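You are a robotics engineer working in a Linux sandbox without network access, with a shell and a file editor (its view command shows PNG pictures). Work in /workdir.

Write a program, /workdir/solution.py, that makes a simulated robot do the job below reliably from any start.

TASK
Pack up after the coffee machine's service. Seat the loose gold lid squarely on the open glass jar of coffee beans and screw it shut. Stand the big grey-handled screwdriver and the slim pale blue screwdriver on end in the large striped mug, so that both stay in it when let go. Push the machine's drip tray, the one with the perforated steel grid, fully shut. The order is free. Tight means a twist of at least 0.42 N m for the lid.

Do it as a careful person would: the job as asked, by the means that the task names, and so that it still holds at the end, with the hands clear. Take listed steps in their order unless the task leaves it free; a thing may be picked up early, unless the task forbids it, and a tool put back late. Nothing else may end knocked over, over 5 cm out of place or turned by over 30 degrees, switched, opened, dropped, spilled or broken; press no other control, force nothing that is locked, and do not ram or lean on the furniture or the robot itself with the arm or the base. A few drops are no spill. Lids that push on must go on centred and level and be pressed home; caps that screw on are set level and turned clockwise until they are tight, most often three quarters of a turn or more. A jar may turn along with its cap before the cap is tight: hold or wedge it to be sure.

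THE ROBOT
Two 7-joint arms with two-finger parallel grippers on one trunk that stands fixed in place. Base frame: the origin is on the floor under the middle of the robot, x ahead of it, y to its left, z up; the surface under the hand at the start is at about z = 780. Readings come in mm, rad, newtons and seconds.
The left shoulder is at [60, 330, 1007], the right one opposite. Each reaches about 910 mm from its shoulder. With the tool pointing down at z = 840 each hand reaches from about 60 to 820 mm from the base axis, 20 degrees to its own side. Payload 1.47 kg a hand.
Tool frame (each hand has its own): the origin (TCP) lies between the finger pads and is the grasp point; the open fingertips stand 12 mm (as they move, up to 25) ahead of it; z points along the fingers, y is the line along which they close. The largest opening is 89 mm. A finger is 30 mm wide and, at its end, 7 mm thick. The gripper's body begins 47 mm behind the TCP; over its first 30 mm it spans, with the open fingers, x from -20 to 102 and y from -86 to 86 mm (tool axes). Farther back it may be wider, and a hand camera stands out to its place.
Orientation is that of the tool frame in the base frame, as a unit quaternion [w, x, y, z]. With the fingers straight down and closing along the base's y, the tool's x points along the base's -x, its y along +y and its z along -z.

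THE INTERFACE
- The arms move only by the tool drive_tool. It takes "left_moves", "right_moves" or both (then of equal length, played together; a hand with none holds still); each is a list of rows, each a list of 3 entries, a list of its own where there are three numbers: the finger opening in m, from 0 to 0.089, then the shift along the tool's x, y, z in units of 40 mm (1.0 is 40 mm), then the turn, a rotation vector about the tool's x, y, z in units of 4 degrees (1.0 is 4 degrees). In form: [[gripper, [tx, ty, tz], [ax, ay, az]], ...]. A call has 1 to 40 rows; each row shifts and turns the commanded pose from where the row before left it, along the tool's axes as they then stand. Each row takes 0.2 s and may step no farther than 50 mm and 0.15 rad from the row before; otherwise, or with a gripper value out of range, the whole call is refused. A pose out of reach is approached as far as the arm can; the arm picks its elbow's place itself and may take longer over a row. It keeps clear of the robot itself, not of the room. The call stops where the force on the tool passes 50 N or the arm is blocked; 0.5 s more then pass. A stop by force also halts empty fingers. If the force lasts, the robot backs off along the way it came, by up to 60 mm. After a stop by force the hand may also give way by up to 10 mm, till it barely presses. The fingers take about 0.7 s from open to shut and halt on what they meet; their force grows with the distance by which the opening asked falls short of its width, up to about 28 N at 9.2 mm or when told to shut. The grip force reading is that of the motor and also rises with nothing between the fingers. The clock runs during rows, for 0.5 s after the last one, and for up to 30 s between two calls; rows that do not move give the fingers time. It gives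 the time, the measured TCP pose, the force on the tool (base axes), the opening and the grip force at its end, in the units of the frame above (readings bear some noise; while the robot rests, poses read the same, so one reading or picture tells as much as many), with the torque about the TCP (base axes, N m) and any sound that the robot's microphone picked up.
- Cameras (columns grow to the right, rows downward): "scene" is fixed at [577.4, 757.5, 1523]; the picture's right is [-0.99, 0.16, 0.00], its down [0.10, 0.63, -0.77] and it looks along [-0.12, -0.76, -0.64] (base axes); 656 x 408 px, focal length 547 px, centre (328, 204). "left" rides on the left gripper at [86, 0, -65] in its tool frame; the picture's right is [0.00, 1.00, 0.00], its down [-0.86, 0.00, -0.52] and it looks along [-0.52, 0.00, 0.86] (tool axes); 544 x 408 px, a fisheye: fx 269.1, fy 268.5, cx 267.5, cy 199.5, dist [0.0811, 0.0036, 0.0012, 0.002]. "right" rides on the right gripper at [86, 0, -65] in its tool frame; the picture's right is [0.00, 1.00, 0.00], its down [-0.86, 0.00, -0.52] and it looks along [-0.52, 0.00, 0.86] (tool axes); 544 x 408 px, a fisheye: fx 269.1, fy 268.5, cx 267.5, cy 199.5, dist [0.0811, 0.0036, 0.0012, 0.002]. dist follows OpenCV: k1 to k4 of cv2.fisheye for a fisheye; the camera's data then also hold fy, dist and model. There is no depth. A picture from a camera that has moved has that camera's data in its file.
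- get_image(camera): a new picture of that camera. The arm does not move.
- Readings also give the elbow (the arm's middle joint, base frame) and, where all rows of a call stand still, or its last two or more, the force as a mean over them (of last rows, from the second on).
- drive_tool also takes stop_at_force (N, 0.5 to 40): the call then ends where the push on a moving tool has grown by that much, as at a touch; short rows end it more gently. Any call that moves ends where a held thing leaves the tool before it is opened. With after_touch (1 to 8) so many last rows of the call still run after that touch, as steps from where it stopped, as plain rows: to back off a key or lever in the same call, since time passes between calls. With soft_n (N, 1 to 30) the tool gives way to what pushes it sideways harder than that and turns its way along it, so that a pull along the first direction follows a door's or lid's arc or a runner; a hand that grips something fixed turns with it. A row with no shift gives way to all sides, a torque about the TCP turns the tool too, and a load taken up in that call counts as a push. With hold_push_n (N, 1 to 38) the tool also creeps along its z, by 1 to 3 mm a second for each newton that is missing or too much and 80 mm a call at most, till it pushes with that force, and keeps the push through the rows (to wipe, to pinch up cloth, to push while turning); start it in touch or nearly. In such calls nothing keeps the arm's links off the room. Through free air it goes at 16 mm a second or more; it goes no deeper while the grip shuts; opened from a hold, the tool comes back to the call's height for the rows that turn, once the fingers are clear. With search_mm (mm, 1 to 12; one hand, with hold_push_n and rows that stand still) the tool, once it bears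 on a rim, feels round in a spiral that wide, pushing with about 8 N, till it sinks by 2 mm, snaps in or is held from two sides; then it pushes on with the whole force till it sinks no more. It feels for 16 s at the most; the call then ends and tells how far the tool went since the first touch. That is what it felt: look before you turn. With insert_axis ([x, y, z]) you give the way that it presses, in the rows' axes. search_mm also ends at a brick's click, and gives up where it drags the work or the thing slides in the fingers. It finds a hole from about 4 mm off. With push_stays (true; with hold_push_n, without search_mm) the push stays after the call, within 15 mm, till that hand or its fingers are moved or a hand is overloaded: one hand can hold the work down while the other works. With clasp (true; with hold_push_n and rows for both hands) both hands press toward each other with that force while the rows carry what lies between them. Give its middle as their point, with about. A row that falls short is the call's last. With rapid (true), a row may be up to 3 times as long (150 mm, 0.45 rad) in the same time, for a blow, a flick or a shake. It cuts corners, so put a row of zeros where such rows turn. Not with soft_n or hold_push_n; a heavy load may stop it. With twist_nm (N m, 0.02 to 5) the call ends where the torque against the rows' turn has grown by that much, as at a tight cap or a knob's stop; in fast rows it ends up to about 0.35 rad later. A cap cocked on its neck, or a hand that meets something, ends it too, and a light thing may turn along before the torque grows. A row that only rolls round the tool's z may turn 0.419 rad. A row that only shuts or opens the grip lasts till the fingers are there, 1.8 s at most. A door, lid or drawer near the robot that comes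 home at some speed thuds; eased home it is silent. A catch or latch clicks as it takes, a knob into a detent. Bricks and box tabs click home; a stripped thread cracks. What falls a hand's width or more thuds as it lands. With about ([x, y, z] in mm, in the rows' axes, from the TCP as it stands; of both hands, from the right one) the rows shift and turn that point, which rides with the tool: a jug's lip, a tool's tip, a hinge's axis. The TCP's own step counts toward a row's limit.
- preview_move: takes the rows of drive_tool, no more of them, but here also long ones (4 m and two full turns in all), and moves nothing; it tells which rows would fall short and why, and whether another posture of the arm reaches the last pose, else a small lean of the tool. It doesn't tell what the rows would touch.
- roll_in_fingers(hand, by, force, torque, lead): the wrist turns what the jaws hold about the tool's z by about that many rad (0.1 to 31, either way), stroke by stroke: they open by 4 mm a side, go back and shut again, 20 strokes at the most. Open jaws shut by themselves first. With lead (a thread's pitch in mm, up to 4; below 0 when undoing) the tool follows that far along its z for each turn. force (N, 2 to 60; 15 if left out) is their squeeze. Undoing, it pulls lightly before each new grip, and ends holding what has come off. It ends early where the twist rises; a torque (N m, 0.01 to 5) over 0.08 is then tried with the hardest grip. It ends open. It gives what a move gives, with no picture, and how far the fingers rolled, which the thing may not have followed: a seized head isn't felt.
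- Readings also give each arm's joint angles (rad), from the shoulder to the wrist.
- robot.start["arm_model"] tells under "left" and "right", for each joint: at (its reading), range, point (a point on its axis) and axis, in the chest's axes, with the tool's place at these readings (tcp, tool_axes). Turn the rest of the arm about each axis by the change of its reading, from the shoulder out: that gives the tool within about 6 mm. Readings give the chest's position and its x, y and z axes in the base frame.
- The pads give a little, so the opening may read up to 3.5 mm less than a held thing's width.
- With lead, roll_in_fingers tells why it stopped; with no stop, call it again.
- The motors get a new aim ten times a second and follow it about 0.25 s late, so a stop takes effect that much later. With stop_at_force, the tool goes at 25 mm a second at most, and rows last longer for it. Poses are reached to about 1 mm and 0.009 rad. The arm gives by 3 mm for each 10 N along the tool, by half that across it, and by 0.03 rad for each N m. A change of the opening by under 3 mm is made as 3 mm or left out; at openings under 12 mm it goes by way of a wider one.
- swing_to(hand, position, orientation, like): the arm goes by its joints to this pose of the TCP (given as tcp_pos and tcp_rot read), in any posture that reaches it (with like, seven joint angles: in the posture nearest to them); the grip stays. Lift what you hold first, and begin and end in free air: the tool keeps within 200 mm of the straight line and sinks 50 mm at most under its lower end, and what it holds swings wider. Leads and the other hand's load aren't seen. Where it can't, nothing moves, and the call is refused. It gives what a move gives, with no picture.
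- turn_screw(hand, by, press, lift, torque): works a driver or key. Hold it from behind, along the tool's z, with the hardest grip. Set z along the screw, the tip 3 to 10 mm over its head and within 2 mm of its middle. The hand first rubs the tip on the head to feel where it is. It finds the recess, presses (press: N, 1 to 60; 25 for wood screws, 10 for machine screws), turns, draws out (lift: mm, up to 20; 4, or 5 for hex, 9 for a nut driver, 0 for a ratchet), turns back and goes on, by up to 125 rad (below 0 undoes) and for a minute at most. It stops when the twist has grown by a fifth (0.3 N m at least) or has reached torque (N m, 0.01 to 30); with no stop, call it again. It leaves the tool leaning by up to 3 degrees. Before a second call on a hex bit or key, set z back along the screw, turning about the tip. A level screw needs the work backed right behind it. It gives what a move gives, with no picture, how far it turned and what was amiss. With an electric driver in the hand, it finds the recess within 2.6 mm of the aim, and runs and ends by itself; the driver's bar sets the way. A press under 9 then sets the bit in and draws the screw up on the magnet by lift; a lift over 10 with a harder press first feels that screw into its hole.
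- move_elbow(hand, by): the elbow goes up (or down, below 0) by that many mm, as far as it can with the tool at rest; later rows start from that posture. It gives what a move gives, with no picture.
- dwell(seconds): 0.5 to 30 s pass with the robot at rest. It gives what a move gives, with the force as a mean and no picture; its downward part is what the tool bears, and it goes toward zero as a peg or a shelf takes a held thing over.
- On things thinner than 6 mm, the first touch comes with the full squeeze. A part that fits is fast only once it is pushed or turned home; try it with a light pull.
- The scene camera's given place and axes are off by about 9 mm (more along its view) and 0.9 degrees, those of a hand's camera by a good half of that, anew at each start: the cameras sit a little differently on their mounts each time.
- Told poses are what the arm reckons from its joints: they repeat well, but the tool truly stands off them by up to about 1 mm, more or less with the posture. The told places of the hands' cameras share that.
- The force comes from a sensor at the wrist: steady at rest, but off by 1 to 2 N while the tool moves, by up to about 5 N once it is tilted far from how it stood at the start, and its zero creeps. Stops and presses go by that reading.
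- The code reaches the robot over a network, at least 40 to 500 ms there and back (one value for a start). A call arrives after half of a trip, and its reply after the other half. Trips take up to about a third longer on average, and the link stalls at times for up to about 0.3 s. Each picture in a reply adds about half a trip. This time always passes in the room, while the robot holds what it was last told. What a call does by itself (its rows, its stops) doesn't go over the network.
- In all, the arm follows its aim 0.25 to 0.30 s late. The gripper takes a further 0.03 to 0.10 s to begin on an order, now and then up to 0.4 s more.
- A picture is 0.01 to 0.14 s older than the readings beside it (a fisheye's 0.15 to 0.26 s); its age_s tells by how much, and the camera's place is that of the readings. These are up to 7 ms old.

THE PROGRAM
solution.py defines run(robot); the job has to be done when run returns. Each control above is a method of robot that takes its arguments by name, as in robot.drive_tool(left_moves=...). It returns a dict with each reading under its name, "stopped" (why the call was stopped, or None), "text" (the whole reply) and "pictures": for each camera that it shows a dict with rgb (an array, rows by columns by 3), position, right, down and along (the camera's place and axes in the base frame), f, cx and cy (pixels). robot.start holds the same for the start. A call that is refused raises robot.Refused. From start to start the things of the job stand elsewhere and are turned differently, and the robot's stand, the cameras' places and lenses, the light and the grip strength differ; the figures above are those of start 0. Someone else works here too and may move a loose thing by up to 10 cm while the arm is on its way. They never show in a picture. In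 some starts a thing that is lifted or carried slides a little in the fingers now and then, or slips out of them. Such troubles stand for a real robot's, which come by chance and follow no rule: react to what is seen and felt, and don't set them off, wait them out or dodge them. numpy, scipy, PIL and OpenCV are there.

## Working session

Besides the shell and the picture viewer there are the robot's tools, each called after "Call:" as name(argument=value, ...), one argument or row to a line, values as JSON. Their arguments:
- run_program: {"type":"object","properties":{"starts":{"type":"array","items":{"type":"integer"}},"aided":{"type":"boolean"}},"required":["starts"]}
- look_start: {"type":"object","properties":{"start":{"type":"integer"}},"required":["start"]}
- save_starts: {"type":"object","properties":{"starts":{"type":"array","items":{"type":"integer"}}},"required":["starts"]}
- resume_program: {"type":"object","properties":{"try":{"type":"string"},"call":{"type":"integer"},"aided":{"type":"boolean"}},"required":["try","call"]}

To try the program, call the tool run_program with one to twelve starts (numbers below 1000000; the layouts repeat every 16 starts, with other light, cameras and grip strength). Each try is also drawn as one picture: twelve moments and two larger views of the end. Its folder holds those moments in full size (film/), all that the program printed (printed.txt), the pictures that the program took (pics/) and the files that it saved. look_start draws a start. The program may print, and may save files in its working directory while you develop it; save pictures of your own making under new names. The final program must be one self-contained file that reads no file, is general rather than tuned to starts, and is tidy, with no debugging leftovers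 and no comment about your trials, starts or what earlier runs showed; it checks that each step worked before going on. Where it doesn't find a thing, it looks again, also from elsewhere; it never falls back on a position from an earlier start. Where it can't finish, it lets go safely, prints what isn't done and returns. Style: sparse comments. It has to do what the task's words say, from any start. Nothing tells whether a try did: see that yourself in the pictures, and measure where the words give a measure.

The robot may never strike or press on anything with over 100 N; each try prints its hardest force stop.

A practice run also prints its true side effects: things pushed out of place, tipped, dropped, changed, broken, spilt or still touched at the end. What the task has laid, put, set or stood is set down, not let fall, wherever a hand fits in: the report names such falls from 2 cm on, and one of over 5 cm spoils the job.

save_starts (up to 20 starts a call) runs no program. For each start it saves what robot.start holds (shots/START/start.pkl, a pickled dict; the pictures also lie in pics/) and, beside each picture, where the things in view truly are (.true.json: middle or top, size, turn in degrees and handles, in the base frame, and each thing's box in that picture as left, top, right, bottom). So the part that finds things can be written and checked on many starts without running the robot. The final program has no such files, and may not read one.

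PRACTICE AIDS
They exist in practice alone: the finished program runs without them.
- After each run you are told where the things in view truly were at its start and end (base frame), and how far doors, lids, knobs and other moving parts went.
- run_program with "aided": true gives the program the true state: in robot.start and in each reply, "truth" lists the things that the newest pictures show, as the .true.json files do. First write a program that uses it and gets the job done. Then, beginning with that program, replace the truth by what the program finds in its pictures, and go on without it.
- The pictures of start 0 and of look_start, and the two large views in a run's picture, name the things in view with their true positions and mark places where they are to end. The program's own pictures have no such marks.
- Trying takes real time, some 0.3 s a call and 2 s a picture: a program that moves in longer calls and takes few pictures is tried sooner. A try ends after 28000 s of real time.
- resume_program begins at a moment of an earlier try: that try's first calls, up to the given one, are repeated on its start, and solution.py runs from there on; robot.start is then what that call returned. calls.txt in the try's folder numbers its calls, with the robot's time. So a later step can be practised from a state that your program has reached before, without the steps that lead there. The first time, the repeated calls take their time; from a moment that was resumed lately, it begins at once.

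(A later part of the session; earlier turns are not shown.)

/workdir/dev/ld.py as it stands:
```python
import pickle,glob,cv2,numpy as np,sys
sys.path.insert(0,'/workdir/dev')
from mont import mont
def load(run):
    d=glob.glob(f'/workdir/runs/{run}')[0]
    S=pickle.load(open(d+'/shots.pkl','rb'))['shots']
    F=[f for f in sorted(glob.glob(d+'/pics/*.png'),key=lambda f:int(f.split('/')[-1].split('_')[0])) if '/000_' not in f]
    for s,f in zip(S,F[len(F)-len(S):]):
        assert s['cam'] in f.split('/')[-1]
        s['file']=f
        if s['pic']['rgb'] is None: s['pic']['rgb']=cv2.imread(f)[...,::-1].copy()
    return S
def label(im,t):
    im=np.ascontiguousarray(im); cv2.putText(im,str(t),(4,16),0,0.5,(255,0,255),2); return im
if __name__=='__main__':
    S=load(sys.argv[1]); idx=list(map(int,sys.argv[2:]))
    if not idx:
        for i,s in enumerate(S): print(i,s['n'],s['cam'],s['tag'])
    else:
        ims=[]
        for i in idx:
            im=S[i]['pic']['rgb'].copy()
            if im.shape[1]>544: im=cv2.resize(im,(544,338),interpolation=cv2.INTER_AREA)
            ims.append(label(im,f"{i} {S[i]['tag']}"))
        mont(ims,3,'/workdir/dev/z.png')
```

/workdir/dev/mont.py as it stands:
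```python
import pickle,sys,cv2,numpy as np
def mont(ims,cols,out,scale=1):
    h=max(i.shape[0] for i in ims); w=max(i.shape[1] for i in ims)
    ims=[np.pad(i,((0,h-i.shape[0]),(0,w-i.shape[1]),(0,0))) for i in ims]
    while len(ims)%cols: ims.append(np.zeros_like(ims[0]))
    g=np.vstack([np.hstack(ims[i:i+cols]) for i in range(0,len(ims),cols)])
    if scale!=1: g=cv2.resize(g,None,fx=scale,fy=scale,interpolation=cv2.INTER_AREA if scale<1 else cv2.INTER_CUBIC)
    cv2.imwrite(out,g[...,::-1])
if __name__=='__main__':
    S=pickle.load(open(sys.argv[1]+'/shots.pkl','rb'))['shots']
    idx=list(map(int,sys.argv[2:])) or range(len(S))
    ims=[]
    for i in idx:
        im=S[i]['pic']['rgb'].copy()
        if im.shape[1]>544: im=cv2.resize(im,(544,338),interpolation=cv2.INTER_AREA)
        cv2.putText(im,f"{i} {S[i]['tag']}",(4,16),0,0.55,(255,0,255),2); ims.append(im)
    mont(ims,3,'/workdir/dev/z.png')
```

```bash
cd /workdir && grep -E "jar_signs|seat_lid|TROUBLE" runs/022_start3/log.txt | cut -c1-130 | head -30; echo; awk '/@ held blue/{f=1} f' runs/022_start8/log.txt | cut -c1-170 | sed -n '7,32p'; python3 dev/ld.py 022_start8 | grep -v survey | tail -22 | head -14;  python3 dev/ld.py 022_start3 | grep seat_lid/sight
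```

```text
   # round jar_signs [415.23, 425.37, 884.0] 0.61 [415.68, 426.87, 884.0] 0.56
37 82.8 seat_lid/sight/travel l [421.7, 296.6, 954.2] F [0.2, 0.3, 0.1] T [-0.05, 0.02, 0.0] gap 70.4 23.5 e 315 j7 2.272
38 pic 11 left close_jar/seat_lid/sight
   # round jar_signs [416.07, 429.86, 884.0] 0.7 [415.35, 427.04, 884.0] 0.64
39 85.4 seat_lid/sight/travel l [447.0, 388.8, 954.5] F [0.4, 0.2, -0.3] T [-0.03, 0.05, 0.0] gap 70.4 22.9 e 323 j7 2.1
40 pic 12 left close_jar/seat_lid/sight
   # round jar_signs [416.4, 427.94, 884.0] 0.89 [415.77, 428.57, 884.0] 0.77
41 pic 13 left close_jar/seat_lid/lid_in_hand
42 88.5 close_jar/seat_lid l [414.6, 428.9, 939.1] F [0.3, 0.3, 0.1] T [-0.05, 0.02, 0.01] gap 70.4 23.3 e 321 j7 1.997
43 90.0 close_jar/seat_lid/settle l [415.3, 428.8, 928.1] F [0.4, 0.4, 0.0] T [-0.06, 0.05, 0.01] gap 70.4 23.5 e 322 j7 1.997
44 94.5 close_jar/seat_lid/feel l [415.1, 429.1, 897.8] F [0.1, 0.8, 0.0] T [-0.05, 0.02, 0.01] gap 70.4 22.9 e 325 j7 1.995
   # TROUBLE the jar is not under the lid
47 100.0 seat_lid/sight/travel l [447.9, 390.1, 954.5] F [0.3, 0.5, -0.2] T [-0.07, 0.02, 0.01] gap 70.4 23.3 e 322 j7 2.103
48 pic 14 left close_jar/seat_lid/sight
   # round jar_signs [416.67, 428.15, 884.0] 0.9 [415.8, 428.33, 884.0] 0.78
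49 pic 15 left close_jar/seat_lid/lid_in_hand
50 103.0 close_jar/seat_lid l [415.2, 429.2, 939.4] F [0.1, 0.7, 0.0] T [-0.1, 0.0, 0.01] gap 70.4 22.9 e 320 j7 2.0
51 104.6 close_jar/seat_lid/settle l [415.4, 429.0, 928.0] F [0.2, 0.5, -0.2] T [-0.07, 0.0, 0.0] gap 70.4 23.2 e 321 j7 2.0
52 109.1 close_jar/seat_lid/feel l [415.5, 429.2, 898.0] F [0.3, 0.4, 0.1] T [-0.04, 0.05, 0.0] gap 70.4 22.7 e 325 j7 2.0
   # TROUBLE the jar is not under the lid
71 146.1 seat_lid/sight/travel l [447.3, 390.3, 955.7] F [0.0, 0.7, 0.1] T [-0.1, -0.01, 0.01] gap 70.4 23.2 e 317 j7 2.089
72 pic 19 left close_jar/seat_lid/sight
   # round jar_signs [416.25, 427.1, 884.0] 0.9 [415.38, 428.42, 884.0] 0.78
73 pic 20 left close_jar/seat_lid/lid_in_hand
74 149.2 close_jar/seat_lid l [413.1, 429.6, 938.8] F [0.4, 0.1, 0.1] T [-0.01, 0.06, 0.0] gap 70.4 23.8 e 314 j7 1.984
75 150.7 close_jar/seat_lid/settle l [413.9, 430.3, 926.9] F [0.5, 0.6, 0.2] T [-0.09, 0.06, 0.0] gap 70.4 23.4 e 315 j7 1.976
76 153.3 close_jar/seat_lid/feel l [414.5, 430.4, 916.9] F [0.2, 0.6, 1.0] T [-0.08, 0.01, -0.01] gap 70.4 24.2 e 317 j7 1.976 sto
77 pic 21 left seat_lid/seated/lid_in_hand
78 155.9 close_jar/seat_lid/feel l [414.5, 430.4, 916.5] F [0.4, 0.5, 0.5] T [-0.08, 0.04, -0.01] gap 70.4 23.4 e 317 j7 1.976 sto
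79 pic 22 left seat_lid/seated/lid_in_hand

113 212.2 stand_driver/sight/travel l [682.8, 109.6, 1065.0] F [-0.5, 0.6, -0.8] T [-0.06, -0.05, 0.0] gap 24.0 27.8 e 286 j7 2.564
114 pic 28 left stand/stand_driver/sight
   @ held grey screwdriver [41.7, 0.7, 45.8] at [665.0, 132.0, 1010.0] -51.0 46
   @ held blue screwdriver [-60.1, 9.9, -3.7] at [727.0, 72.0, 1084.0] -51.0 50
   # round mug_signs [599.73, 49.54, 871.0] 0.78 [600.18, 49.54, 871.0] 0.87
115 214.3 stand_driver/sight/travel l [608.7, 170.9, 1064.9] F [-0.2, 0.1, -1.0] T [-0.01, -0.02, 0.01] gap 24.0 27.9 e 313 j7 2.454
116 pic 29 left stand/stand_driver/sight
   @ held grey screwdriver [40.9, -0.1, 45.8] at [591.0, 192.0, 1010.0] -50.0 46
   @ held blue screwdriver [-60.5, 9.4, -3.4] at [653.0, 133.0, 1084.0] -51.0 51
   # round mug_signs [598.74, 51.7, 871.0] 0.83 [599.19, 48.97, 871.0] 0.73
117 216.9 stand/stand_driver/travel l [626.4, 78.7, 1073.5] F [-1.5, 1.1, -0.7] T [-0.08, -0.1, 0.1] gap 24.0 27.8 e 313 j7 1.847
118 pic 30 left stand/stand_driver
   @ held grey screwdriver [40.6, 0.7, 45.3] at [625.0, 59.0, 1016.0] 22.0 83
   @ held blue screwdriver [-61.2, 10.0, -3.8] at [664.0, 69.0, 1122.0] 14.0 78
119 220.9 stand_driver/lower_driver/feel l [627.5, 78.5, 1018.4] F [-1.4, 1.0, -0.8] T [-0.07, -0.1, 0.09] gap 24.0 28.3 e 311 j7 1.67
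120 226.2 stand_driver/lower_driver/feel l [644.0, 84.9, 938.8] F [-2.3, 1.0, -0.9] T [-0.08, -0.18, 0.24] gap 24.0 28.2 e 320 j7 1.805
121 228.4 stand_driver/lower_driver/feel l [644.6, 85.4, 930.5] F [-1.8, 1.0, 0.5] T [-0.11, -0.1, 0.23] gap 24.0 28.1 e 320 j7 1.785 stopped in row 8 (left hand): the fo
   # floor 4.3
122 pic 31 left stand/stand_driver
   @ held grey screwdriver [41.3, -0.4, 45.7] at [626.0, 59.0, 878.0] 21.0 76
   @ held blue screwdriver [-61.0, 9.9, -2.5] at [694.0, 78.0, 967.0] 17.0 59
   # stripes [2.34, -1.62, 0.0] 0.89
123 230.0 stand/stand_driver/grip l [644.6, 85.4, 930.5] F [-2.1, 1.0, 0.2] T [-0.09, -0.17, 0.21] gap 42.0 0.1 e 320 j7 1.785 heard: thud
124 232.0 stand/stand_driver l [631.8, 124.9, 958.2] F [-1.9, 0.7, 0.0] T [-0.08, -0.17, 0.2] gap 42.0 0.1 e 329 j7 1.805
125 233.5 stand/stand_driver l [632.1, 124.9, 1028.9] F [-1.9, 1.0, -0.1] T [-0.13, -0.17, 0.19] gap 42.0 0.1 e 328 j7 1.97
   # safest 1 6.0 {}
12 39 left close_jar/seat_lid/sight
13 40 left close_jar/seat_lid/lid_in_hand
14 44 left seat_lid/seated/lid_in_hand
15 46 left seat_lid/seated/lid_in_hand
16 49 left close_jar/screw_lid/lid_on_jar
17 55 left close_jar/screw_lid/lid_on_jar
18 90 left stand_driver/take_driver/sight
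24 102 left stand_driver/take_driver/sight
25 105 left stand_driver/take_driver/confirm
26 109 left stand/stand_driver/take_driver
27 112 left stand/stand_driver/take_driver
28 114 left stand/stand_driver/sight
29 116 left stand/stand_driver/sight
30 118 left stand/stand_driver
11 38 left close_jar/seat_lid/sight
12 40 left close_jar/seat_lid/sight
14 48 left close_jar/seat_lid/sight
19 72 left close_jar/seat_lid/sight
```

```bash
cd /workdir && sed -n '/lift_lid/,/screw_lid/p' runs/022_start3/log.txt | grep -v -E "survey|safest" | cut -c1-175 | head -90; python3 dev/ld.py 022_start3 10 13 15 20 21 22
```

```text
30 70.1 take_lid/lift_lid/settle l [329.3, 169.4, 816.5] F [0.2, 0.3, 0.2] T [-0.05, 0.03, 0.0] gap 88.8 0.0 e 305 j7 2.606
31 71.7 take_lid/lift_lid/settle l [330.0, 170.2, 815.7] F [0.4, 0.3, 0.2] T [-0.04, 0.05, 0.0] gap 88.8 0.1 e 304 j7 2.604
32 73.8 take_lid/lift_lid/feel l [330.0, 170.1, 800.9] F [0.5, 0.4, -0.1] T [-0.05, 0.06, 0.0] gap 88.8 0.0 e 303 j7 2.623
33 75.5 take_lid/lift_lid/grip l [330.0, 170.1, 801.0] F [0.2, 0.3, -0.1] T [-0.03, 0.03, 0.0] gap 70.8 24.0 e 303 j7 2.623
34 pic 10 left fetch_lid/take_lid/lift_lid
   @ held lid [-0.1, -0.1, 13.0] at [330.0, 170.0, 788.0] 180.0 0
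   # lid fit [0.0, 0.0, 0.0, 0.0, 0.0] 0.66 [330.0, 170.1, 795.0] [0.0, 0.0, 1.0]
35 78.0 fetch_lid/take_lid/lift_lid l [330.0, 169.8, 826.4] F [0.4, 0.3, -0.6] T [-0.03, 0.06, 0.0] gap 70.8 23.7 e 306 j7 2.594
36 80.6 fetch_lid/take_lid/lift_lid l [330.4, 170.5, 955.1] F [0.2, 0.4, -0.1] T [-0.05, 0.01, 0.0] gap 70.8 24.4 e 316 j7 2.553
37 82.8 seat_lid/sight/travel l [421.7, 296.6, 954.2] F [0.2, 0.3, 0.1] T [-0.05, 0.02, 0.0] gap 70.4 23.5 e 315 j7 2.272
38 pic 11 left close_jar/seat_lid/sight
   @ held lid [-1.4, -0.8, -0.8] at [422.0, 295.0, 955.0] 180.0 3
   # round jar_signs [416.07, 429.86, 884.0] 0.7 [415.35, 427.04, 884.0] 0.64
39 85.4 seat_lid/sight/travel l [447.0, 388.8, 954.5] F [0.4, 0.2, -0.3] T [-0.03, 0.05, 0.0] gap 70.4 22.9 e 323 j7 2.1
40 pic 12 left close_jar/seat_lid/sight
   @ held lid [-2.0, -0.4, -0.5] at [448.0, 387.0, 955.0] -179.0 3
   # round jar_signs [416.4, 427.94, 884.0] 0.89 [415.77, 428.57, 884.0] 0.77
41 pic 13 left close_jar/seat_lid/lid_in_hand
   @ held lid [-2.0, -0.4, -0.5] at [448.0, 387.0, 955.0] -179.0 3
   # lid fit [-0.78, 0.0, -0.72, 0.0, 0.6] 0.36 [447.49, 388.2, 949.22] [0.01, -0.01, 1.0]
42 88.5 close_jar/seat_lid l [414.6, 428.9, 939.1] F [0.3, 0.3, 0.1] T [-0.05, 0.02, 0.01] gap 70.4 23.3 e 321 j7 1.997
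43 90.0 close_jar/seat_lid/settle l [415.3, 428.8, 928.1] F [0.4, 0.4, 0.0] T [-0.06, 0.05, 0.01] gap 70.4 23.5 e 322 j7 1.997
44 94.5 close_jar/seat_lid/feel l [415.1, 429.1, 897.8] F [0.1, 0.8, 0.0] T [-0.05, 0.02, 0.01] gap 70.4 22.9 e 325 j7 1.995
   # TROUBLE the jar is not under the lid
45 95.8 back_off l [415.2, 429.1, 897.9] F [0.1, 0.9, 0.0] T [-0.05, 0.04, 0.01] gap 70.4 22.5 e 325 j7 1.995
46 98.2 back_off/rise l [415.9, 429.1, 979.8] F [0.3, 0.3, -0.1] T [-0.04, 0.03, 0.0] gap 70.4 23.1 e 317 j7 1.995
47 100.0 seat_lid/sight/travel l [447.9, 390.1, 954.5] F [0.3, 0.5, -0.2] T [-0.07, 0.02, 0.01] gap 70.4 23.3 e 322 j7 2.103
48 pic 14 left close_jar/seat_lid/sight
   @ held lid [-1.6, 0.1, -0.5] at [449.0, 389.0, 955.0] -179.0 3
   # round jar_signs [416.67, 428.15, 884.0] 0.9 [415.8, 428.33, 884.0] 0.78
49 pic 15 left close_jar/seat_lid/lid_in_hand
   @ held lid [-1.6, 0.1, -0.5] at [449.0, 389.0, 955.0] -179.0 3
   # lid fit [-0.18, 0.0, 0.0, 0.0, 0.0] 0.39 [448.52, 389.36, 949.22] [0.01, -0.01, 1.0]
50 103.0 close_jar/seat_lid l [415.2, 429.2, 939.4] F [0.1, 0.7, 0.0] T [-0.1, 0.0, 0.01] gap 70.4 22.9 e 320 j7 2.0
51 104.6 close_jar/seat_lid/settle l [415.4, 429.0, 928.0] F [0.2, 0.5, -0.2] T [-0.07, 0.0, 0.0] gap 70.4 23.2 e 321 j7 2.0
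52 109.1 close_jar/seat_lid/feel l [415.5, 429.2, 898.0] F [0.3, 0.4, 0.1] T [-0.04, 0.05, 0.0] gap 70.4 22.7 e 325 j7 2.0
   # TROUBLE the jar is not under the lid
53 110.4 back_off l [415.6, 429.2, 898.2] F [0.2, 0.6, 0.1] T [-0.07, 0.05, 0.0] gap 70.4 22.8 e 325 j7 2.0
54 112.7 back_off/rise l [415.2, 429.3, 979.7] F [0.2, 0.4, -0.1] T [-0.06, 0.02, 0.0] gap 70.4 23.6 e 316 j7 1.998
55 115.5 put_back/travel l [329.0, 169.6, 970.8] F [0.4, 0.7, 0.1] T [-0.09, 0.05, -0.01] gap 70.0 23.4 e 311 j7 2.532
56 117.8 put_back l [328.9, 171.0, 845.0] F [0.4, 0.5, -0.1] T [-0.07, 0.04, 0.01] gap 70.0 22.3 e 302 j7 2.546
57 121.7 put_back/feel l [330.1, 170.6, 799.1] F [-0.1, 0.2, 1.1] T [-0.02, -0.02, 0.0] gap 70.0 22.5 e 299 j7 2.597 stopped in row 15 (left hand): the force on the tool chang
58 123.2 put_back/grip l [330.1, 170.7, 799.1] F [0.2, 0.4, -0.1] T [-0.05, 0.02, 0.0] gap 88.8 0.0 e 299 j7 2.597
59 126.5 put_back/rise l [329.7, 170.7, 979.9] F [0.2, 0.8, 0.1] T [-0.11, 0.01, 0.0] gap 88.8 0.0 e 308 j7 2.52
60 128.1 take_lid/sight/travel l [329.6, 170.7, 979.7] F [0.2, 0.3, 0.1] T [-0.04, 0.02, 0.0] gap 88.8 0.1 e 307 j7 2.539
61 pic 16 left fetch_lid/take_lid/sight
   @ moved lid [449.0, 389.0, 955.0] -> [334.0, 166.0, 787.0] 179.0 0
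   # round lid_signs [333.18, 161.81, 795.0] 1.0 [333.78, 166.16, 795.0] 0.61
62 130.9 close_jar/fetch_lid/take_lid l [333.2, 166.0, 850.0] F [0.3, 0.5, 0.1] T [-0.06, 0.02, 0.0] gap 88.8 0.0 e 299 j7 2.567
63 pic 17 left fetch_lid/take_lid/confirm
   # round lid_signs [336.6, 162.8, 795.0] 1.0 [333.87, 166.25, 795.0] 0.69
64 133.1 take_lid/lift_lid/settle l [333.2, 165.8, 816.0] F [-0.1, 0.6, 0.2] T [-0.09, -0.03, 0.0] gap 88.8 0.1 e 296 j7 2.599
65 134.6 take_lid/lift_lid/settle l [333.8, 166.6, 816.1] F [-0.1, 0.2, 0.2] T [-0.03, -0.02, 0.0] gap 88.8 0.0 e 297 j7 2.597
66 136.7 take_lid/lift_lid/feel l [334.0, 166.4, 800.5] F [0.1, 0.6, 0.2] T [-0.08, 0.01, 0.01] gap 88.8 0.2 e 296 j7 2.625
67 138.2 take_lid/lift_lid/grip l [334.1, 166.4, 800.6] F [0.2, 0.5, 0.1] T [-0.06, 0.01, 0.01] gap 70.4 23.8 e 296 j7 2.623
68 pic 18 left fetch_lid/take_lid/lift_lid
   @ held lid [-0.2, -0.3, 12.6] at [334.0, 166.0, 788.0] 179.0 1
   # lid fit [-0.45, 0.0, 0.0, 0.0, 0.0] 0.66 [334.39, 166.05, 795.0] [0.0, 0.0, 1.0]
69 140.8 fetch_lid/take_lid/lift_lid l [334.4, 166.4, 825.6] F [0.1, 0.4, -0.2] T [-0.06, 0.0, 0.0] gap 70.4 23.7 e 297 j7 2.587
70 143.3 fetch_lid/take_lid/lift_lid l [333.6, 166.6, 955.6] F [0.3, 0.3, -0.3] T [-0.04, 0.04, 0.0] gap 70.4 23.8 e 302 j7 2.539
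71 146.1 seat_lid/sight/travel l [447.3, 390.3, 955.7] F [0.0, 0.7, 0.1] T [-0.1, -0.01, 0.01] gap 70.4 23.2 e 317 j7 2.089
72 pic 19 left close_jar/seat_lid/sight
   @ held lid [-1.5, -0.3, 10.7] at [448.0, 389.0, 945.0] -179.0 1
   # round jar_signs [416.25, 427.1, 884.0] 0.9 [415.38, 428.42, 884.0] 0.78
73 pic 20 left close_jar/seat_lid/lid_in_hand
   @ held lid [-1.5, -0.3, 10.7] at [448.0, 389.0, 945.0] -179.0 1
   # lid fit [-2.04, 0.0, -1.38, 0.0, 0.24] 0.64 [448.9, 388.41, 951.48] [0.0, -0.01, 1.0]
74 149.2 close_jar/seat_lid l [413.1, 429.6, 938.8] F [0.4, 0.1, 0.1] T [-0.01, 0.06, 0.0] gap 70.4 23.8 e 314 j7 1.984
75 150.7 close_jar/seat_lid/settle l [413.9, 430.3, 926.9] F [0.5, 0.6, 0.2] T [-0.09, 0.06, 0.0] gap 70.4 23.4 e 315 j7 1.976
76 153.3 close_jar/seat_lid/feel l [414.5, 430.4, 916.9] F [0.2, 0.6, 1.0] T [-0.08, 0.01, -0.01] gap 70.4 24.2 e 317 j7 1.976 stopped in row 9 (left hand): the force on the t
77 pic 21 left seat_lid/seated/lid_in_hand
   @ held lid [-2.0, 0.2, 10.9] at [416.0, 429.0, 906.0] -179.0 1
   # lid fit [0.27, 0.0, -0.27, 0.0, -0.24] 0.76 [415.93, 428.7, 912.95] [0.0, 0.0, 1.0]
   # seat [0.55, 0.29, 8.45] [0.72, 0.09, 8.18]
78 155.9 close_jar/seat_lid/feel l [414.5, 430.4, 916.5] F [0.4, 0.5, 0.5] T [-0.08, 0.04, -0.01] gap 70.4 23.4 e 317 j7 1.976 stopped in row 5 (left hand): the force on the t
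79 pic 22 left seat_lid/seated/lid_in_hand
   @ held lid [-1.4, -0.5, 10.5] at [415.0, 429.0, 906.0] -179.0 1
   # lid fit [0.45, 0.0, -0.27, 0.0, -0.24] 0.77 [415.64, 429.05, 912.82] [-0.0, 0.0, 1.0]
   # seat [0.26, 0.63, 8.32] [0.72, 0.09, 7.78]
80 161.6 close_jar/seat_lid l [413.6, 429.1, 907.9] F [0.4, 0.9, 0.5] T [-0.06, -0.03, 0.01] gap 70.4 23.9 e 318 j7 1.979 the left tool went since the first touch: [-0.4, -1.8
81 pic 23 left seat_lid/seated/lid_in_hand
   @ held lid [-1.7, 0.4, 10.9] at [415.0, 428.0, 897.0] -179.0 1
   # lid fit [0.0, 0.0, -0.27, 0.0, 0.36] 0.73 [414.73, 427.75, 904.49] [0.0, -0.0, 1.0]
   # seat [-0.65, -0.67, -0.01] [-0.18, -1.21, -0.82]
82 163.7 close_jar/seat_lid/grip l [413.8, 429.1, 908.0] F [0.3, 0.5, 0.2] T [-0.06, 0.04, 0.0] gap 88.3 0.0 e 318 j7 1.979
83 165.3 close_jar/screw_lid l [415.5, 427.8, 912.7] F [0.0, 0.7, 0.4] T [-0.08, -0.01, 0.0] gap 88.3 0.0 e 318 j7 1.983
```

View /workdir/dev/z.png

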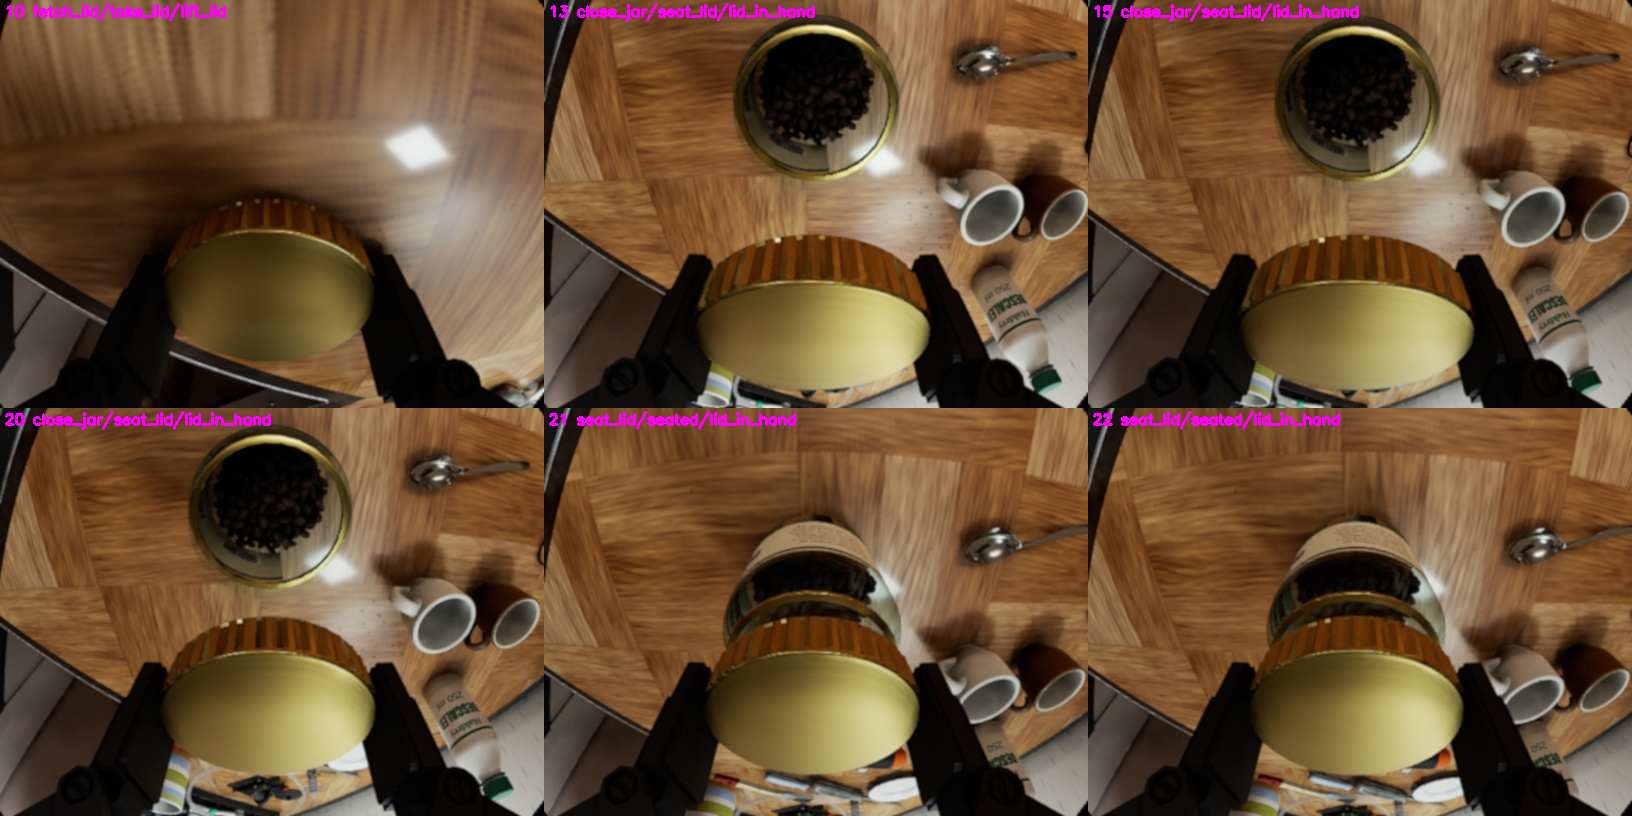

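```bash
cd /workdir && ls && cat build.sh && wc -l src/*.py && cat src/90_debug.py
```

```text
build.sh
dev
pics
runs
shots
solution.py
src
start0
#!/bin/bash
cd /workdir && cat src/[1-8]*.py src/90_debug.py > solution.py && python3 -c "import ast;ast.parse(open('solution.py').read())" && wc -l solution.py
   69 src/10_head.py
  173 src/20_arm.py
   25 src/25_hand.py
  138 src/30_view.py
  184 src/40_things.py
  154 src/50_find.py
   75 src/60_room.py
  666 src/70_job.py
   96 src/90_debug.py
 1580 total


# ---- development only
import pickle, time, traceback
class Recorder:
    def __init__(s, robot):
        s.r = robot; s.start = robot.start; s.Refused = robot.Refused; s.shots = []; s.T = {}; s.last = robot.start; s.tag = ''
        s.seen = {}; s.log = open('log.txt', 'w'); s.note(robot.start); s.n = 0
    def note(s, r):
        for t in r.get('truth') or []:
            if t['name'] == 'lid' and max(t['size']) < 60: t['name'] = 'cap'
            s.T[t['name']] = t
    def watch(s, r):
        w, x, y, z = s.last['left_tcp_rot']; R = Rotation.from_quat([x, y, z, w]).as_matrix(); p = np.array(s.last['left_tcp_pos'])
        for t in r.get('truth') or []:
            n = t['name']; c = np.array(t['centre'])
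            if n not in ('lid', 'blue screwdriver', 'grey screwdriver', 'bean jar', 'striped mug'): continue
            if n not in s.seen: print('   @ first', n, c.tolist(), t['yaw'], file=s.log)
            if s.last['left_grip_force'] > 15 and np.linalg.norm(c - p) < 90 and n in ('lid', 'blue screwdriver', 'grey screwdriver'):
                print('   @ held', n, np.round(R.T @ (c - p), 1).tolist(), 'at', c.tolist(), t['yaw'], t['tilt'], file=s.log)
            elif n in s.seen and np.linalg.norm(c - s.seen[n]) > 2.5:
                print('   @ moved', n, s.seen[n].tolist(), '->', c.tolist(), t['yaw'], t['tilt'], file=s.log)
            s.seen[n] = c
    def __getattr__(s, name):
        def call(**kw):
            r = getattr(s.r, name)(**kw); s.note(r); s.n += 1
            st = [f.name for f in traceback.extract_stack()[:-1] if f.filename == traceback.extract_stack()[-1].filename and f.name not in ('run', '_run', 'persist', 'attempt', 'move', 'look', 'try_move', 'drive', '<genexpr>', '<listcomp>')]
            where = '/'.join(st[-3:])
            if name == 'get_image':
                cam = kw['camera']
                s.shots.append(dict(tag=where, n=s.n, cam=cam, pic=r['pictures'][cam], truth=r.get('truth'), state={k: v for k, v in s.last.items() if k not in ('pictures', 'truth', 'text')}))
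                print(s.n, 'pic', len(s.shots) - 1, cam, where, file=s.log)
                s.watch(r)
            elif 'time_s' in r:
                s.last = r
                for h in ('left', 'right'):
                    if h + '_moves' in kw or kw.get('hand') == h:
                        extra = [l[:110] for l in r['text'].split('\n') if not l.startswith(('time_s', 'left_', 'right_', 'chest', 'left joints', 'right joints'))]
                        print(s.n, r['time_s'], where, h[0], r[h + '_tcp_pos'], 'F', r[h + '_ft_force'], 'T', r[h + '_ft_torque'], 'gap', r[h + '_finger_gap'], r[h + '_grip_force'], 'e', round(r[h + '_elbow'][1]), 'j7', r[h + '_joint angles'][6], *extra, file=s.log)
            s.log.flush()
            return r
        return call
def dbg(*a):
    print('   #', *[np.round(x, 2).tolist() if isinstance(x, (np.ndarray, float, np.floating)) else x for x in a], file=REC.log)
_run = run
def run(robot):
    global REC
    REC = Recorder(robot); t = time.process_time()
    try:
        _run(REC)
    finally:
        print('cpu', round(time.process_time() - t, 1))
        for sh in REC.shots: sh['pic'] = dict(sh['pic'], rgb=None)
        pickle.dump(dict(shots=REC.shots), open('shots.pkl', 'wb'))

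FAULT = 'shift'
if FAULT == 'flip':
    _fetch = Job.fetch_lid
    def fetch(s):
        if not hasattr(s, 'once'):
            s.once = 1; s.take_lid(); s.turn_lid_over(); s.lid_fell = True
        _fetch(s)
    Job.fetch_lid = fetch
    Job.stand_driver = lambda s, d: None
if FAULT == 'drop':
    Job.close_jar = lambda s: None
    _travel = Job.travel
    def travel(s, arm, *goals):
        k = int(abs(s.robot.start['right_tcp_pos'][0]) * 10)
        who, when = (BLUE, GREY)[k % 2].name, (k // 2) % 4
        def drop():
            s.once = 1; print('DROP', who, when, np.round(arm.p)); dbg('DROP', who, when)
            arm.grip(s.held.width + 14); arm.grip(0); s.check_hold()
        if hasattr(s, 'once') or not s.held or s.held.name != who: return _travel(s, arm, *goals)
        s.trips = getattr(s, 'trips', 0) + 1
        if when == 0: drop()
        if when == 1:
            p, R = goals[s.safest(arm, [[g] for g in goals])]
            arm.move(*arm.route(arm.p, arm.R, p, R, arm.read('joint angles'))[0].at(0.5)); drop()
        _travel(s, arm, *goals)
        if when == s.trips + 1: drop()
    Job.travel = travel
if FAULT == 'shift':
    _survey = Job.survey
    def survey(s, *names):
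        _survey(s, *names)
        if not hasattr(s, 'once'):
            s.once = 1; rng = np.random.default_rng(int(abs(s.robot.start['right_tcp_pos'][0]) * 10))
            for n in s.room.seen:
                s.room.seen[n] = s.room.seen[n].copy(); s.room.seen[n][:3] += 95 * heading(rng.uniform(0, 360))
                if len(s.room.seen[n]) > 3: s.room.seen[n][3] += rng.uniform(-25, 25)
    Job.survey = survey
    _stand = Job.stand_driver
    def stand(s, d):
        if d is GREY or GREY.name in s.room.stood: _stand(s, d)
    Job.stand_driver = stand
```

```bash
cd /workdir && cat src/10_head.py src/20_arm.py src/25_hand.py
```

```text
"""Pack up after the coffee machine's service: shut the tray, close the jar, mug the drivers.

Lengths are in mm and, unless said otherwise, in the base frame.
"""
from collections import namedtuple
from functools import partial
from itertools import combinations

import cv2
import numpy as np
from scipy.optimize import least_squares
from scipy.spatial.transform import Rotation

UP = np.array([0.0, 0.0, 1.0])
STILL = (np.zeros(3), np.zeros(3))
BENCH = 780.0
OPEN = 89.0


class Trouble(Exception):
    """A step did not work out."""


def unit(v):
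    v = np.asarray(v, float)
    return v / np.linalg.norm(v)


def turn(rotvec):
    return cv2.Rodrigues(np.asarray(rotvec, float))[0]


def rotvec_of(R):
    return Rotation.from_matrix(R).as_rotvec()


def heading(degrees):
    a = np.radians(degrees)
    return np.array([np.cos(a), np.sin(a), 0.0])


def bearing(v):
    return float(np.degrees(np.arctan2(v[1], v[0])))


def wrap(degrees):
    return (degrees + 180.0) % 360.0 - 180.0


def at_height(xy, z):
    return np.array([xy[0], xy[1], z], float)


def apart(a, b):
    return float(np.hypot(a[0] - b[0], a[1] - b[1]))


def tool_axes(azimuth, tilt=0.0):
    """Camera side toward the azimuth, fingers leaning that way from straight down by tilt."""
    h, t = heading(azimuth), np.radians(tilt)
    x, z = h * np.cos(t) + UP * np.sin(t), h * np.sin(t) - UP * np.cos(t)
    return np.column_stack([x, np.cross(z, x), z])


def tip_reach(gap):
    """How far the fingertips stand ahead of the TCP; they swing on 55 mm links."""
    return np.sqrt(55.0 ** 2 - (35.5 - (OPEN - gap) / 2) ** 2) - 30.0


# ---------------------------------------------------------------- arms

class Chain:
    """Kinematics of one arm, from the model in robot.start."""

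    def __init__(self, start, name):
        model = start["arm_model"][name]
        chest, axes = np.array(start["chest position"]), np.array(start["chest axes"]).T
        self.rest = np.array(model["at"])
        self.low, self.high = np.array(model["range"]).T
        self.points = np.array(model["point"]) @ axes.T + chest
        self.axes = np.array([unit(axes @ a) for a in model["axis"]])
        self.tcp = axes @ model["tcp"] + chest
        self.tool = Rotation.from_matrix(axes @ np.array(model["tool_axes"]).T).as_matrix()

    def forward(self, q):
        R, t, points, axes = np.eye(3), np.zeros(3), [], []
        for point, axis, angle in zip(self.points, self.axes, q - self.rest):
            points.append(R @ point + t)
            axes.append(R @ axis)
            step = turn(axis * angle)
            R, t = R @ step, t + R @ (point - step @ point)
        return R @ self.tcp + t, R @ self.tool, np.array(points), np.array(axes)

    def solve(self, p, R, q):
        """Joints near q that reach the pose, the last one unbounded; None if out of reach."""
        q = np.array(q, float)
        for _ in range(25):
            now, now_R, points, axes = self.forward(q)
            miss = np.r_[(p - now) / 300, cv2.Rodrigues(R @ now_R.T)[0].ravel()]
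            if np.linalg.norm(miss) < 3e-3:
                return q
            J = np.vstack([np.cross(axes, now - points).T / 300, axes.T])
            step = J.T @ np.linalg.solve(J @ J.T + 1e-3 * np.eye(6), miss)
            q += step * min(1.0, 0.3 / np.abs(step).max())
            q[:6] = np.clip(q[:6], self.low[:6] + 0.06, self.high[:6] - 0.06)
        return None


class Path:
    """A straight move: the fingers swing the short way while the tool rolls about them."""

    def __init__(self, p0, R0, p1, R1):
        self.p0, self.R0, self.shift = p0, R0, p1 - p0
        axis = np.cross(R0[:, 2], R1[:, 2])
        sine = np.linalg.norm(axis)
        self.swing = axis / max(sine, 1e-9) * np.arctan2(sine, R0[:, 2] @ R1[:, 2])
        self.roll = rotvec_of((turn(self.swing) @ R0).T @ R1)[2]

    def at(self, u):
        return self.p0 + self.shift * u, turn(self.swing * u) @ self.R0 @ turn([0, 0, self.roll * u])

    def steps(self, stride, angle):
        turning = np.hypot(np.linalg.norm(self.swing), self.roll)
        return max(np.linalg.norm(self.shift) / stride, turning / angle)


class Arm:
    """One arm. p, R and gap are what it was last told; reply is what it last reported."""

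    def __init__(self, robot, name):
        self.robot, self.name = robot, name
        self.chain = Chain(robot.start, name)
        self.reply = robot.start
        self.p, self.R = self.pose()
        self.gap = min(OPEN, self.read("finger_gap"))

    def read(self, what):
        value = self.reply[f"{self.name}_{what}"]
        return np.array(value, float) if np.ndim(value) else float(value)

    def pose(self):
        w, x, y, z = self.read("tcp_rot")
        return self.read("tcp_pos"), Rotation.from_quat([x, y, z, w]).as_matrix()

    def follow(self, path, q):
        joints = [q]
        count = int(path.steps(35.0, 0.25)) + 1
        for k in range(count):
            joints.append(self.chain.solve(*path.at((k + 1) / count), joints[-1]))
            if joints[-1] is None:
                return None
        return joints

    def route(self, p0, R0, p1, R1, q):
        """The path that keeps the wrist's roll best in range, and the joints along it (or None)."""
        path = Path(p0, R0, p1, R1)
        joints = self.follow(path, q)
        if joints is None or abs(joints[-1][6]) < self.chain.high[6] - 0.25 or abs(path.roll) < 0.3:
            return path, joints
        other = Path(p0, R0, p1, R1)
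        other.roll -= 2 * np.pi * np.sign(path.roll)
        others = self.follow(other, q)
        if others and abs(others[-1][6]) < abs(joints[-1][6]):
            path, joints = other, others
        return path, joints if abs(joints[-1][6]) < self.chain.high[6] else None

    def rehearse(self, poses, posture=None):
        """The joints along each leg through these poses, or None; with a posture, the first leg is a swing."""
        p0, R0, q, legs = self.p, self.R, self.read("joint angles"), []
        for p, R in poses:
            if posture is None or legs:
                joints = self.route(p0, R0, p, R, q)[1]
            else:
                goal = self.chain.solve(p, R, posture)
                joints = None if goal is None else list(np.linspace(q, goal, 12))
            if joints is None:
                return None
            legs.append(joints[1:])
            p0, R0, q = p, R, joints[-1]
        return legs

    def swing(self, p, R, posture):
        """Go by the joints to a pose, in the posture nearest to the given one."""
        x, y, z, w = Rotation.from_matrix(R).as_quat()
        like = self.chain.solve(p, R, posture)
        self.reply = self.robot.swing_to(hand=self.name, position=p.tolist(), orientation=[float(v) for v in (w, x, y, z)],
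                                         like=[float(v) for v in (posture if like is None else like)])
        self.p, self.R = self.pose()
        if np.linalg.norm(self.p - p) > 10:
            raise Trouble(f"the {self.name} arm was stopped in its swing")

    def drive(self, rows, **options):
        """Play rows of (shift in mm, turn in rad); True if they all ran."""
        moves = [[self.gap / 1000, [float(v) / 40 for v in shift], [float(np.degrees(v)) / 4 for v in spin]]
                 for shift, spin in rows]
        self.reply = self.robot.drive_tool(**{self.name + "_moves": moves}, **options)
        p, R = self.pose()
        if self.reply["stopped"] or "out of reach" in self.reply["text"]:
            self.p, self.R = p, R
            return False
        for shift, spin in rows:
            self.p, self.R = self.p + self.R @ shift, self.R @ turn(spin)
        if np.linalg.norm(self.read("ft_force")) < 4.0:
            self.p, self.R = (self.p + p) / 2, self.R @ turn(rotvec_of(self.R.T @ R) / 2)
        return True

    def try_move(self, p, R=None, stride=40.0, angle=0.13, **options):
        p, R = np.asarray(p, float), self.R if R is None else R
        path, joints = self.route(self.p, self.R, p, R, self.read("joint angles"))
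        if joints is None:
            raise Trouble(f"the {self.name} hand cannot reach {np.round(p)}")
        count = int(np.ceil(path.steps(stride, angle) + 1.0))
        shares = np.minimum(1.0, 0.5 * np.minimum(np.arange(count) + 1, count - np.arange(count)))
        poses = [path.at(u) for u in np.r_[0, np.cumsum(shares)] / shares.sum()]
        rows = [(A.T @ (b - a), rotvec_of(A.T @ B)) for (a, A), (b, B) in zip(poses, poses[1:])]
        rows.append(STILL)
        ok = all(self.drive(rows[k:k + 40], **options) for k in range(0, len(rows), 40))
        if ok and np.abs(joints[-1] - self.read("joint angles")).max() > 0.15: dbg("joints", joints[0], joints[-1], self.read("joint angles"))
        return ok

    def move(self, p, R=None, **options):
        if not self.try_move(p, R, **options):
            raise Trouble(f"the {self.name} hand was stopped on its way to {np.round(p)}")

    def feel(self, p, force, R=None, stride=4.0):
        """Creep toward p; True if the tool met something on the way."""
        return not self.try_move(p, R, stride=stride, angle=0.03, stop_at_force=force)

    def settle(self, p, R):
        """Go to the pose, and again while the arm stands noticeably off it."""
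        for _ in range(3):
            self.move(p, R)
            now, now_R = self.pose()
            if np.linalg.norm(now - p) < 0.8 and np.linalg.norm(rotvec_of(now_R.T @ R)) < 0.008:
                break

    def grip(self, gap):
        self.gap = float(gap)
        self.drive([STILL] * 2)
        return self.read("finger_gap")


# ---------------------------------------------------------------- the gripper's shape

def hand_boxes(gap):
    """The gripper as boxes in the tool frame, each a pair of opposite corners."""
    half, tip = gap / 2, tip_reach(gap)
    knuckle = 0.37 * gap + 53
    finger = [((-15, half, tip - 16), (15, half + 8, tip)),
              ((-15, half, tip - 42), (15, half + 17, tip - 16)),
              ((-16, half + 4, tip - 58), (16, half + 26, tip - 36)),
              ((-16, min(half + 10, 30), -76), (16, knuckle, tip - 52))]
    body = [((-26, -52, -75), (26, 52, -47)),
            ((-38, -52, -150), (38, 52, -75)),
            ((-58, -25, -122), (-35, 25, -80)),
            ((-42, -42, -215), (42, 42, -150)),
            ((30, -10, -120), (75, 10, -85)),
            ((70, -16, -100), (105, 16, -58))]
    finger = np.array(finger, float)
    return np.concatenate([finger, finger * [1, -1, 1], body])


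def box_points(box, spacing):
    sides = [np.linspace(a, b, int(abs(b - a) / spacing) + 2) for a, b in zip(*box)]
    return np.stack(np.meshgrid(*sides), -1).reshape(-1, 3)
```

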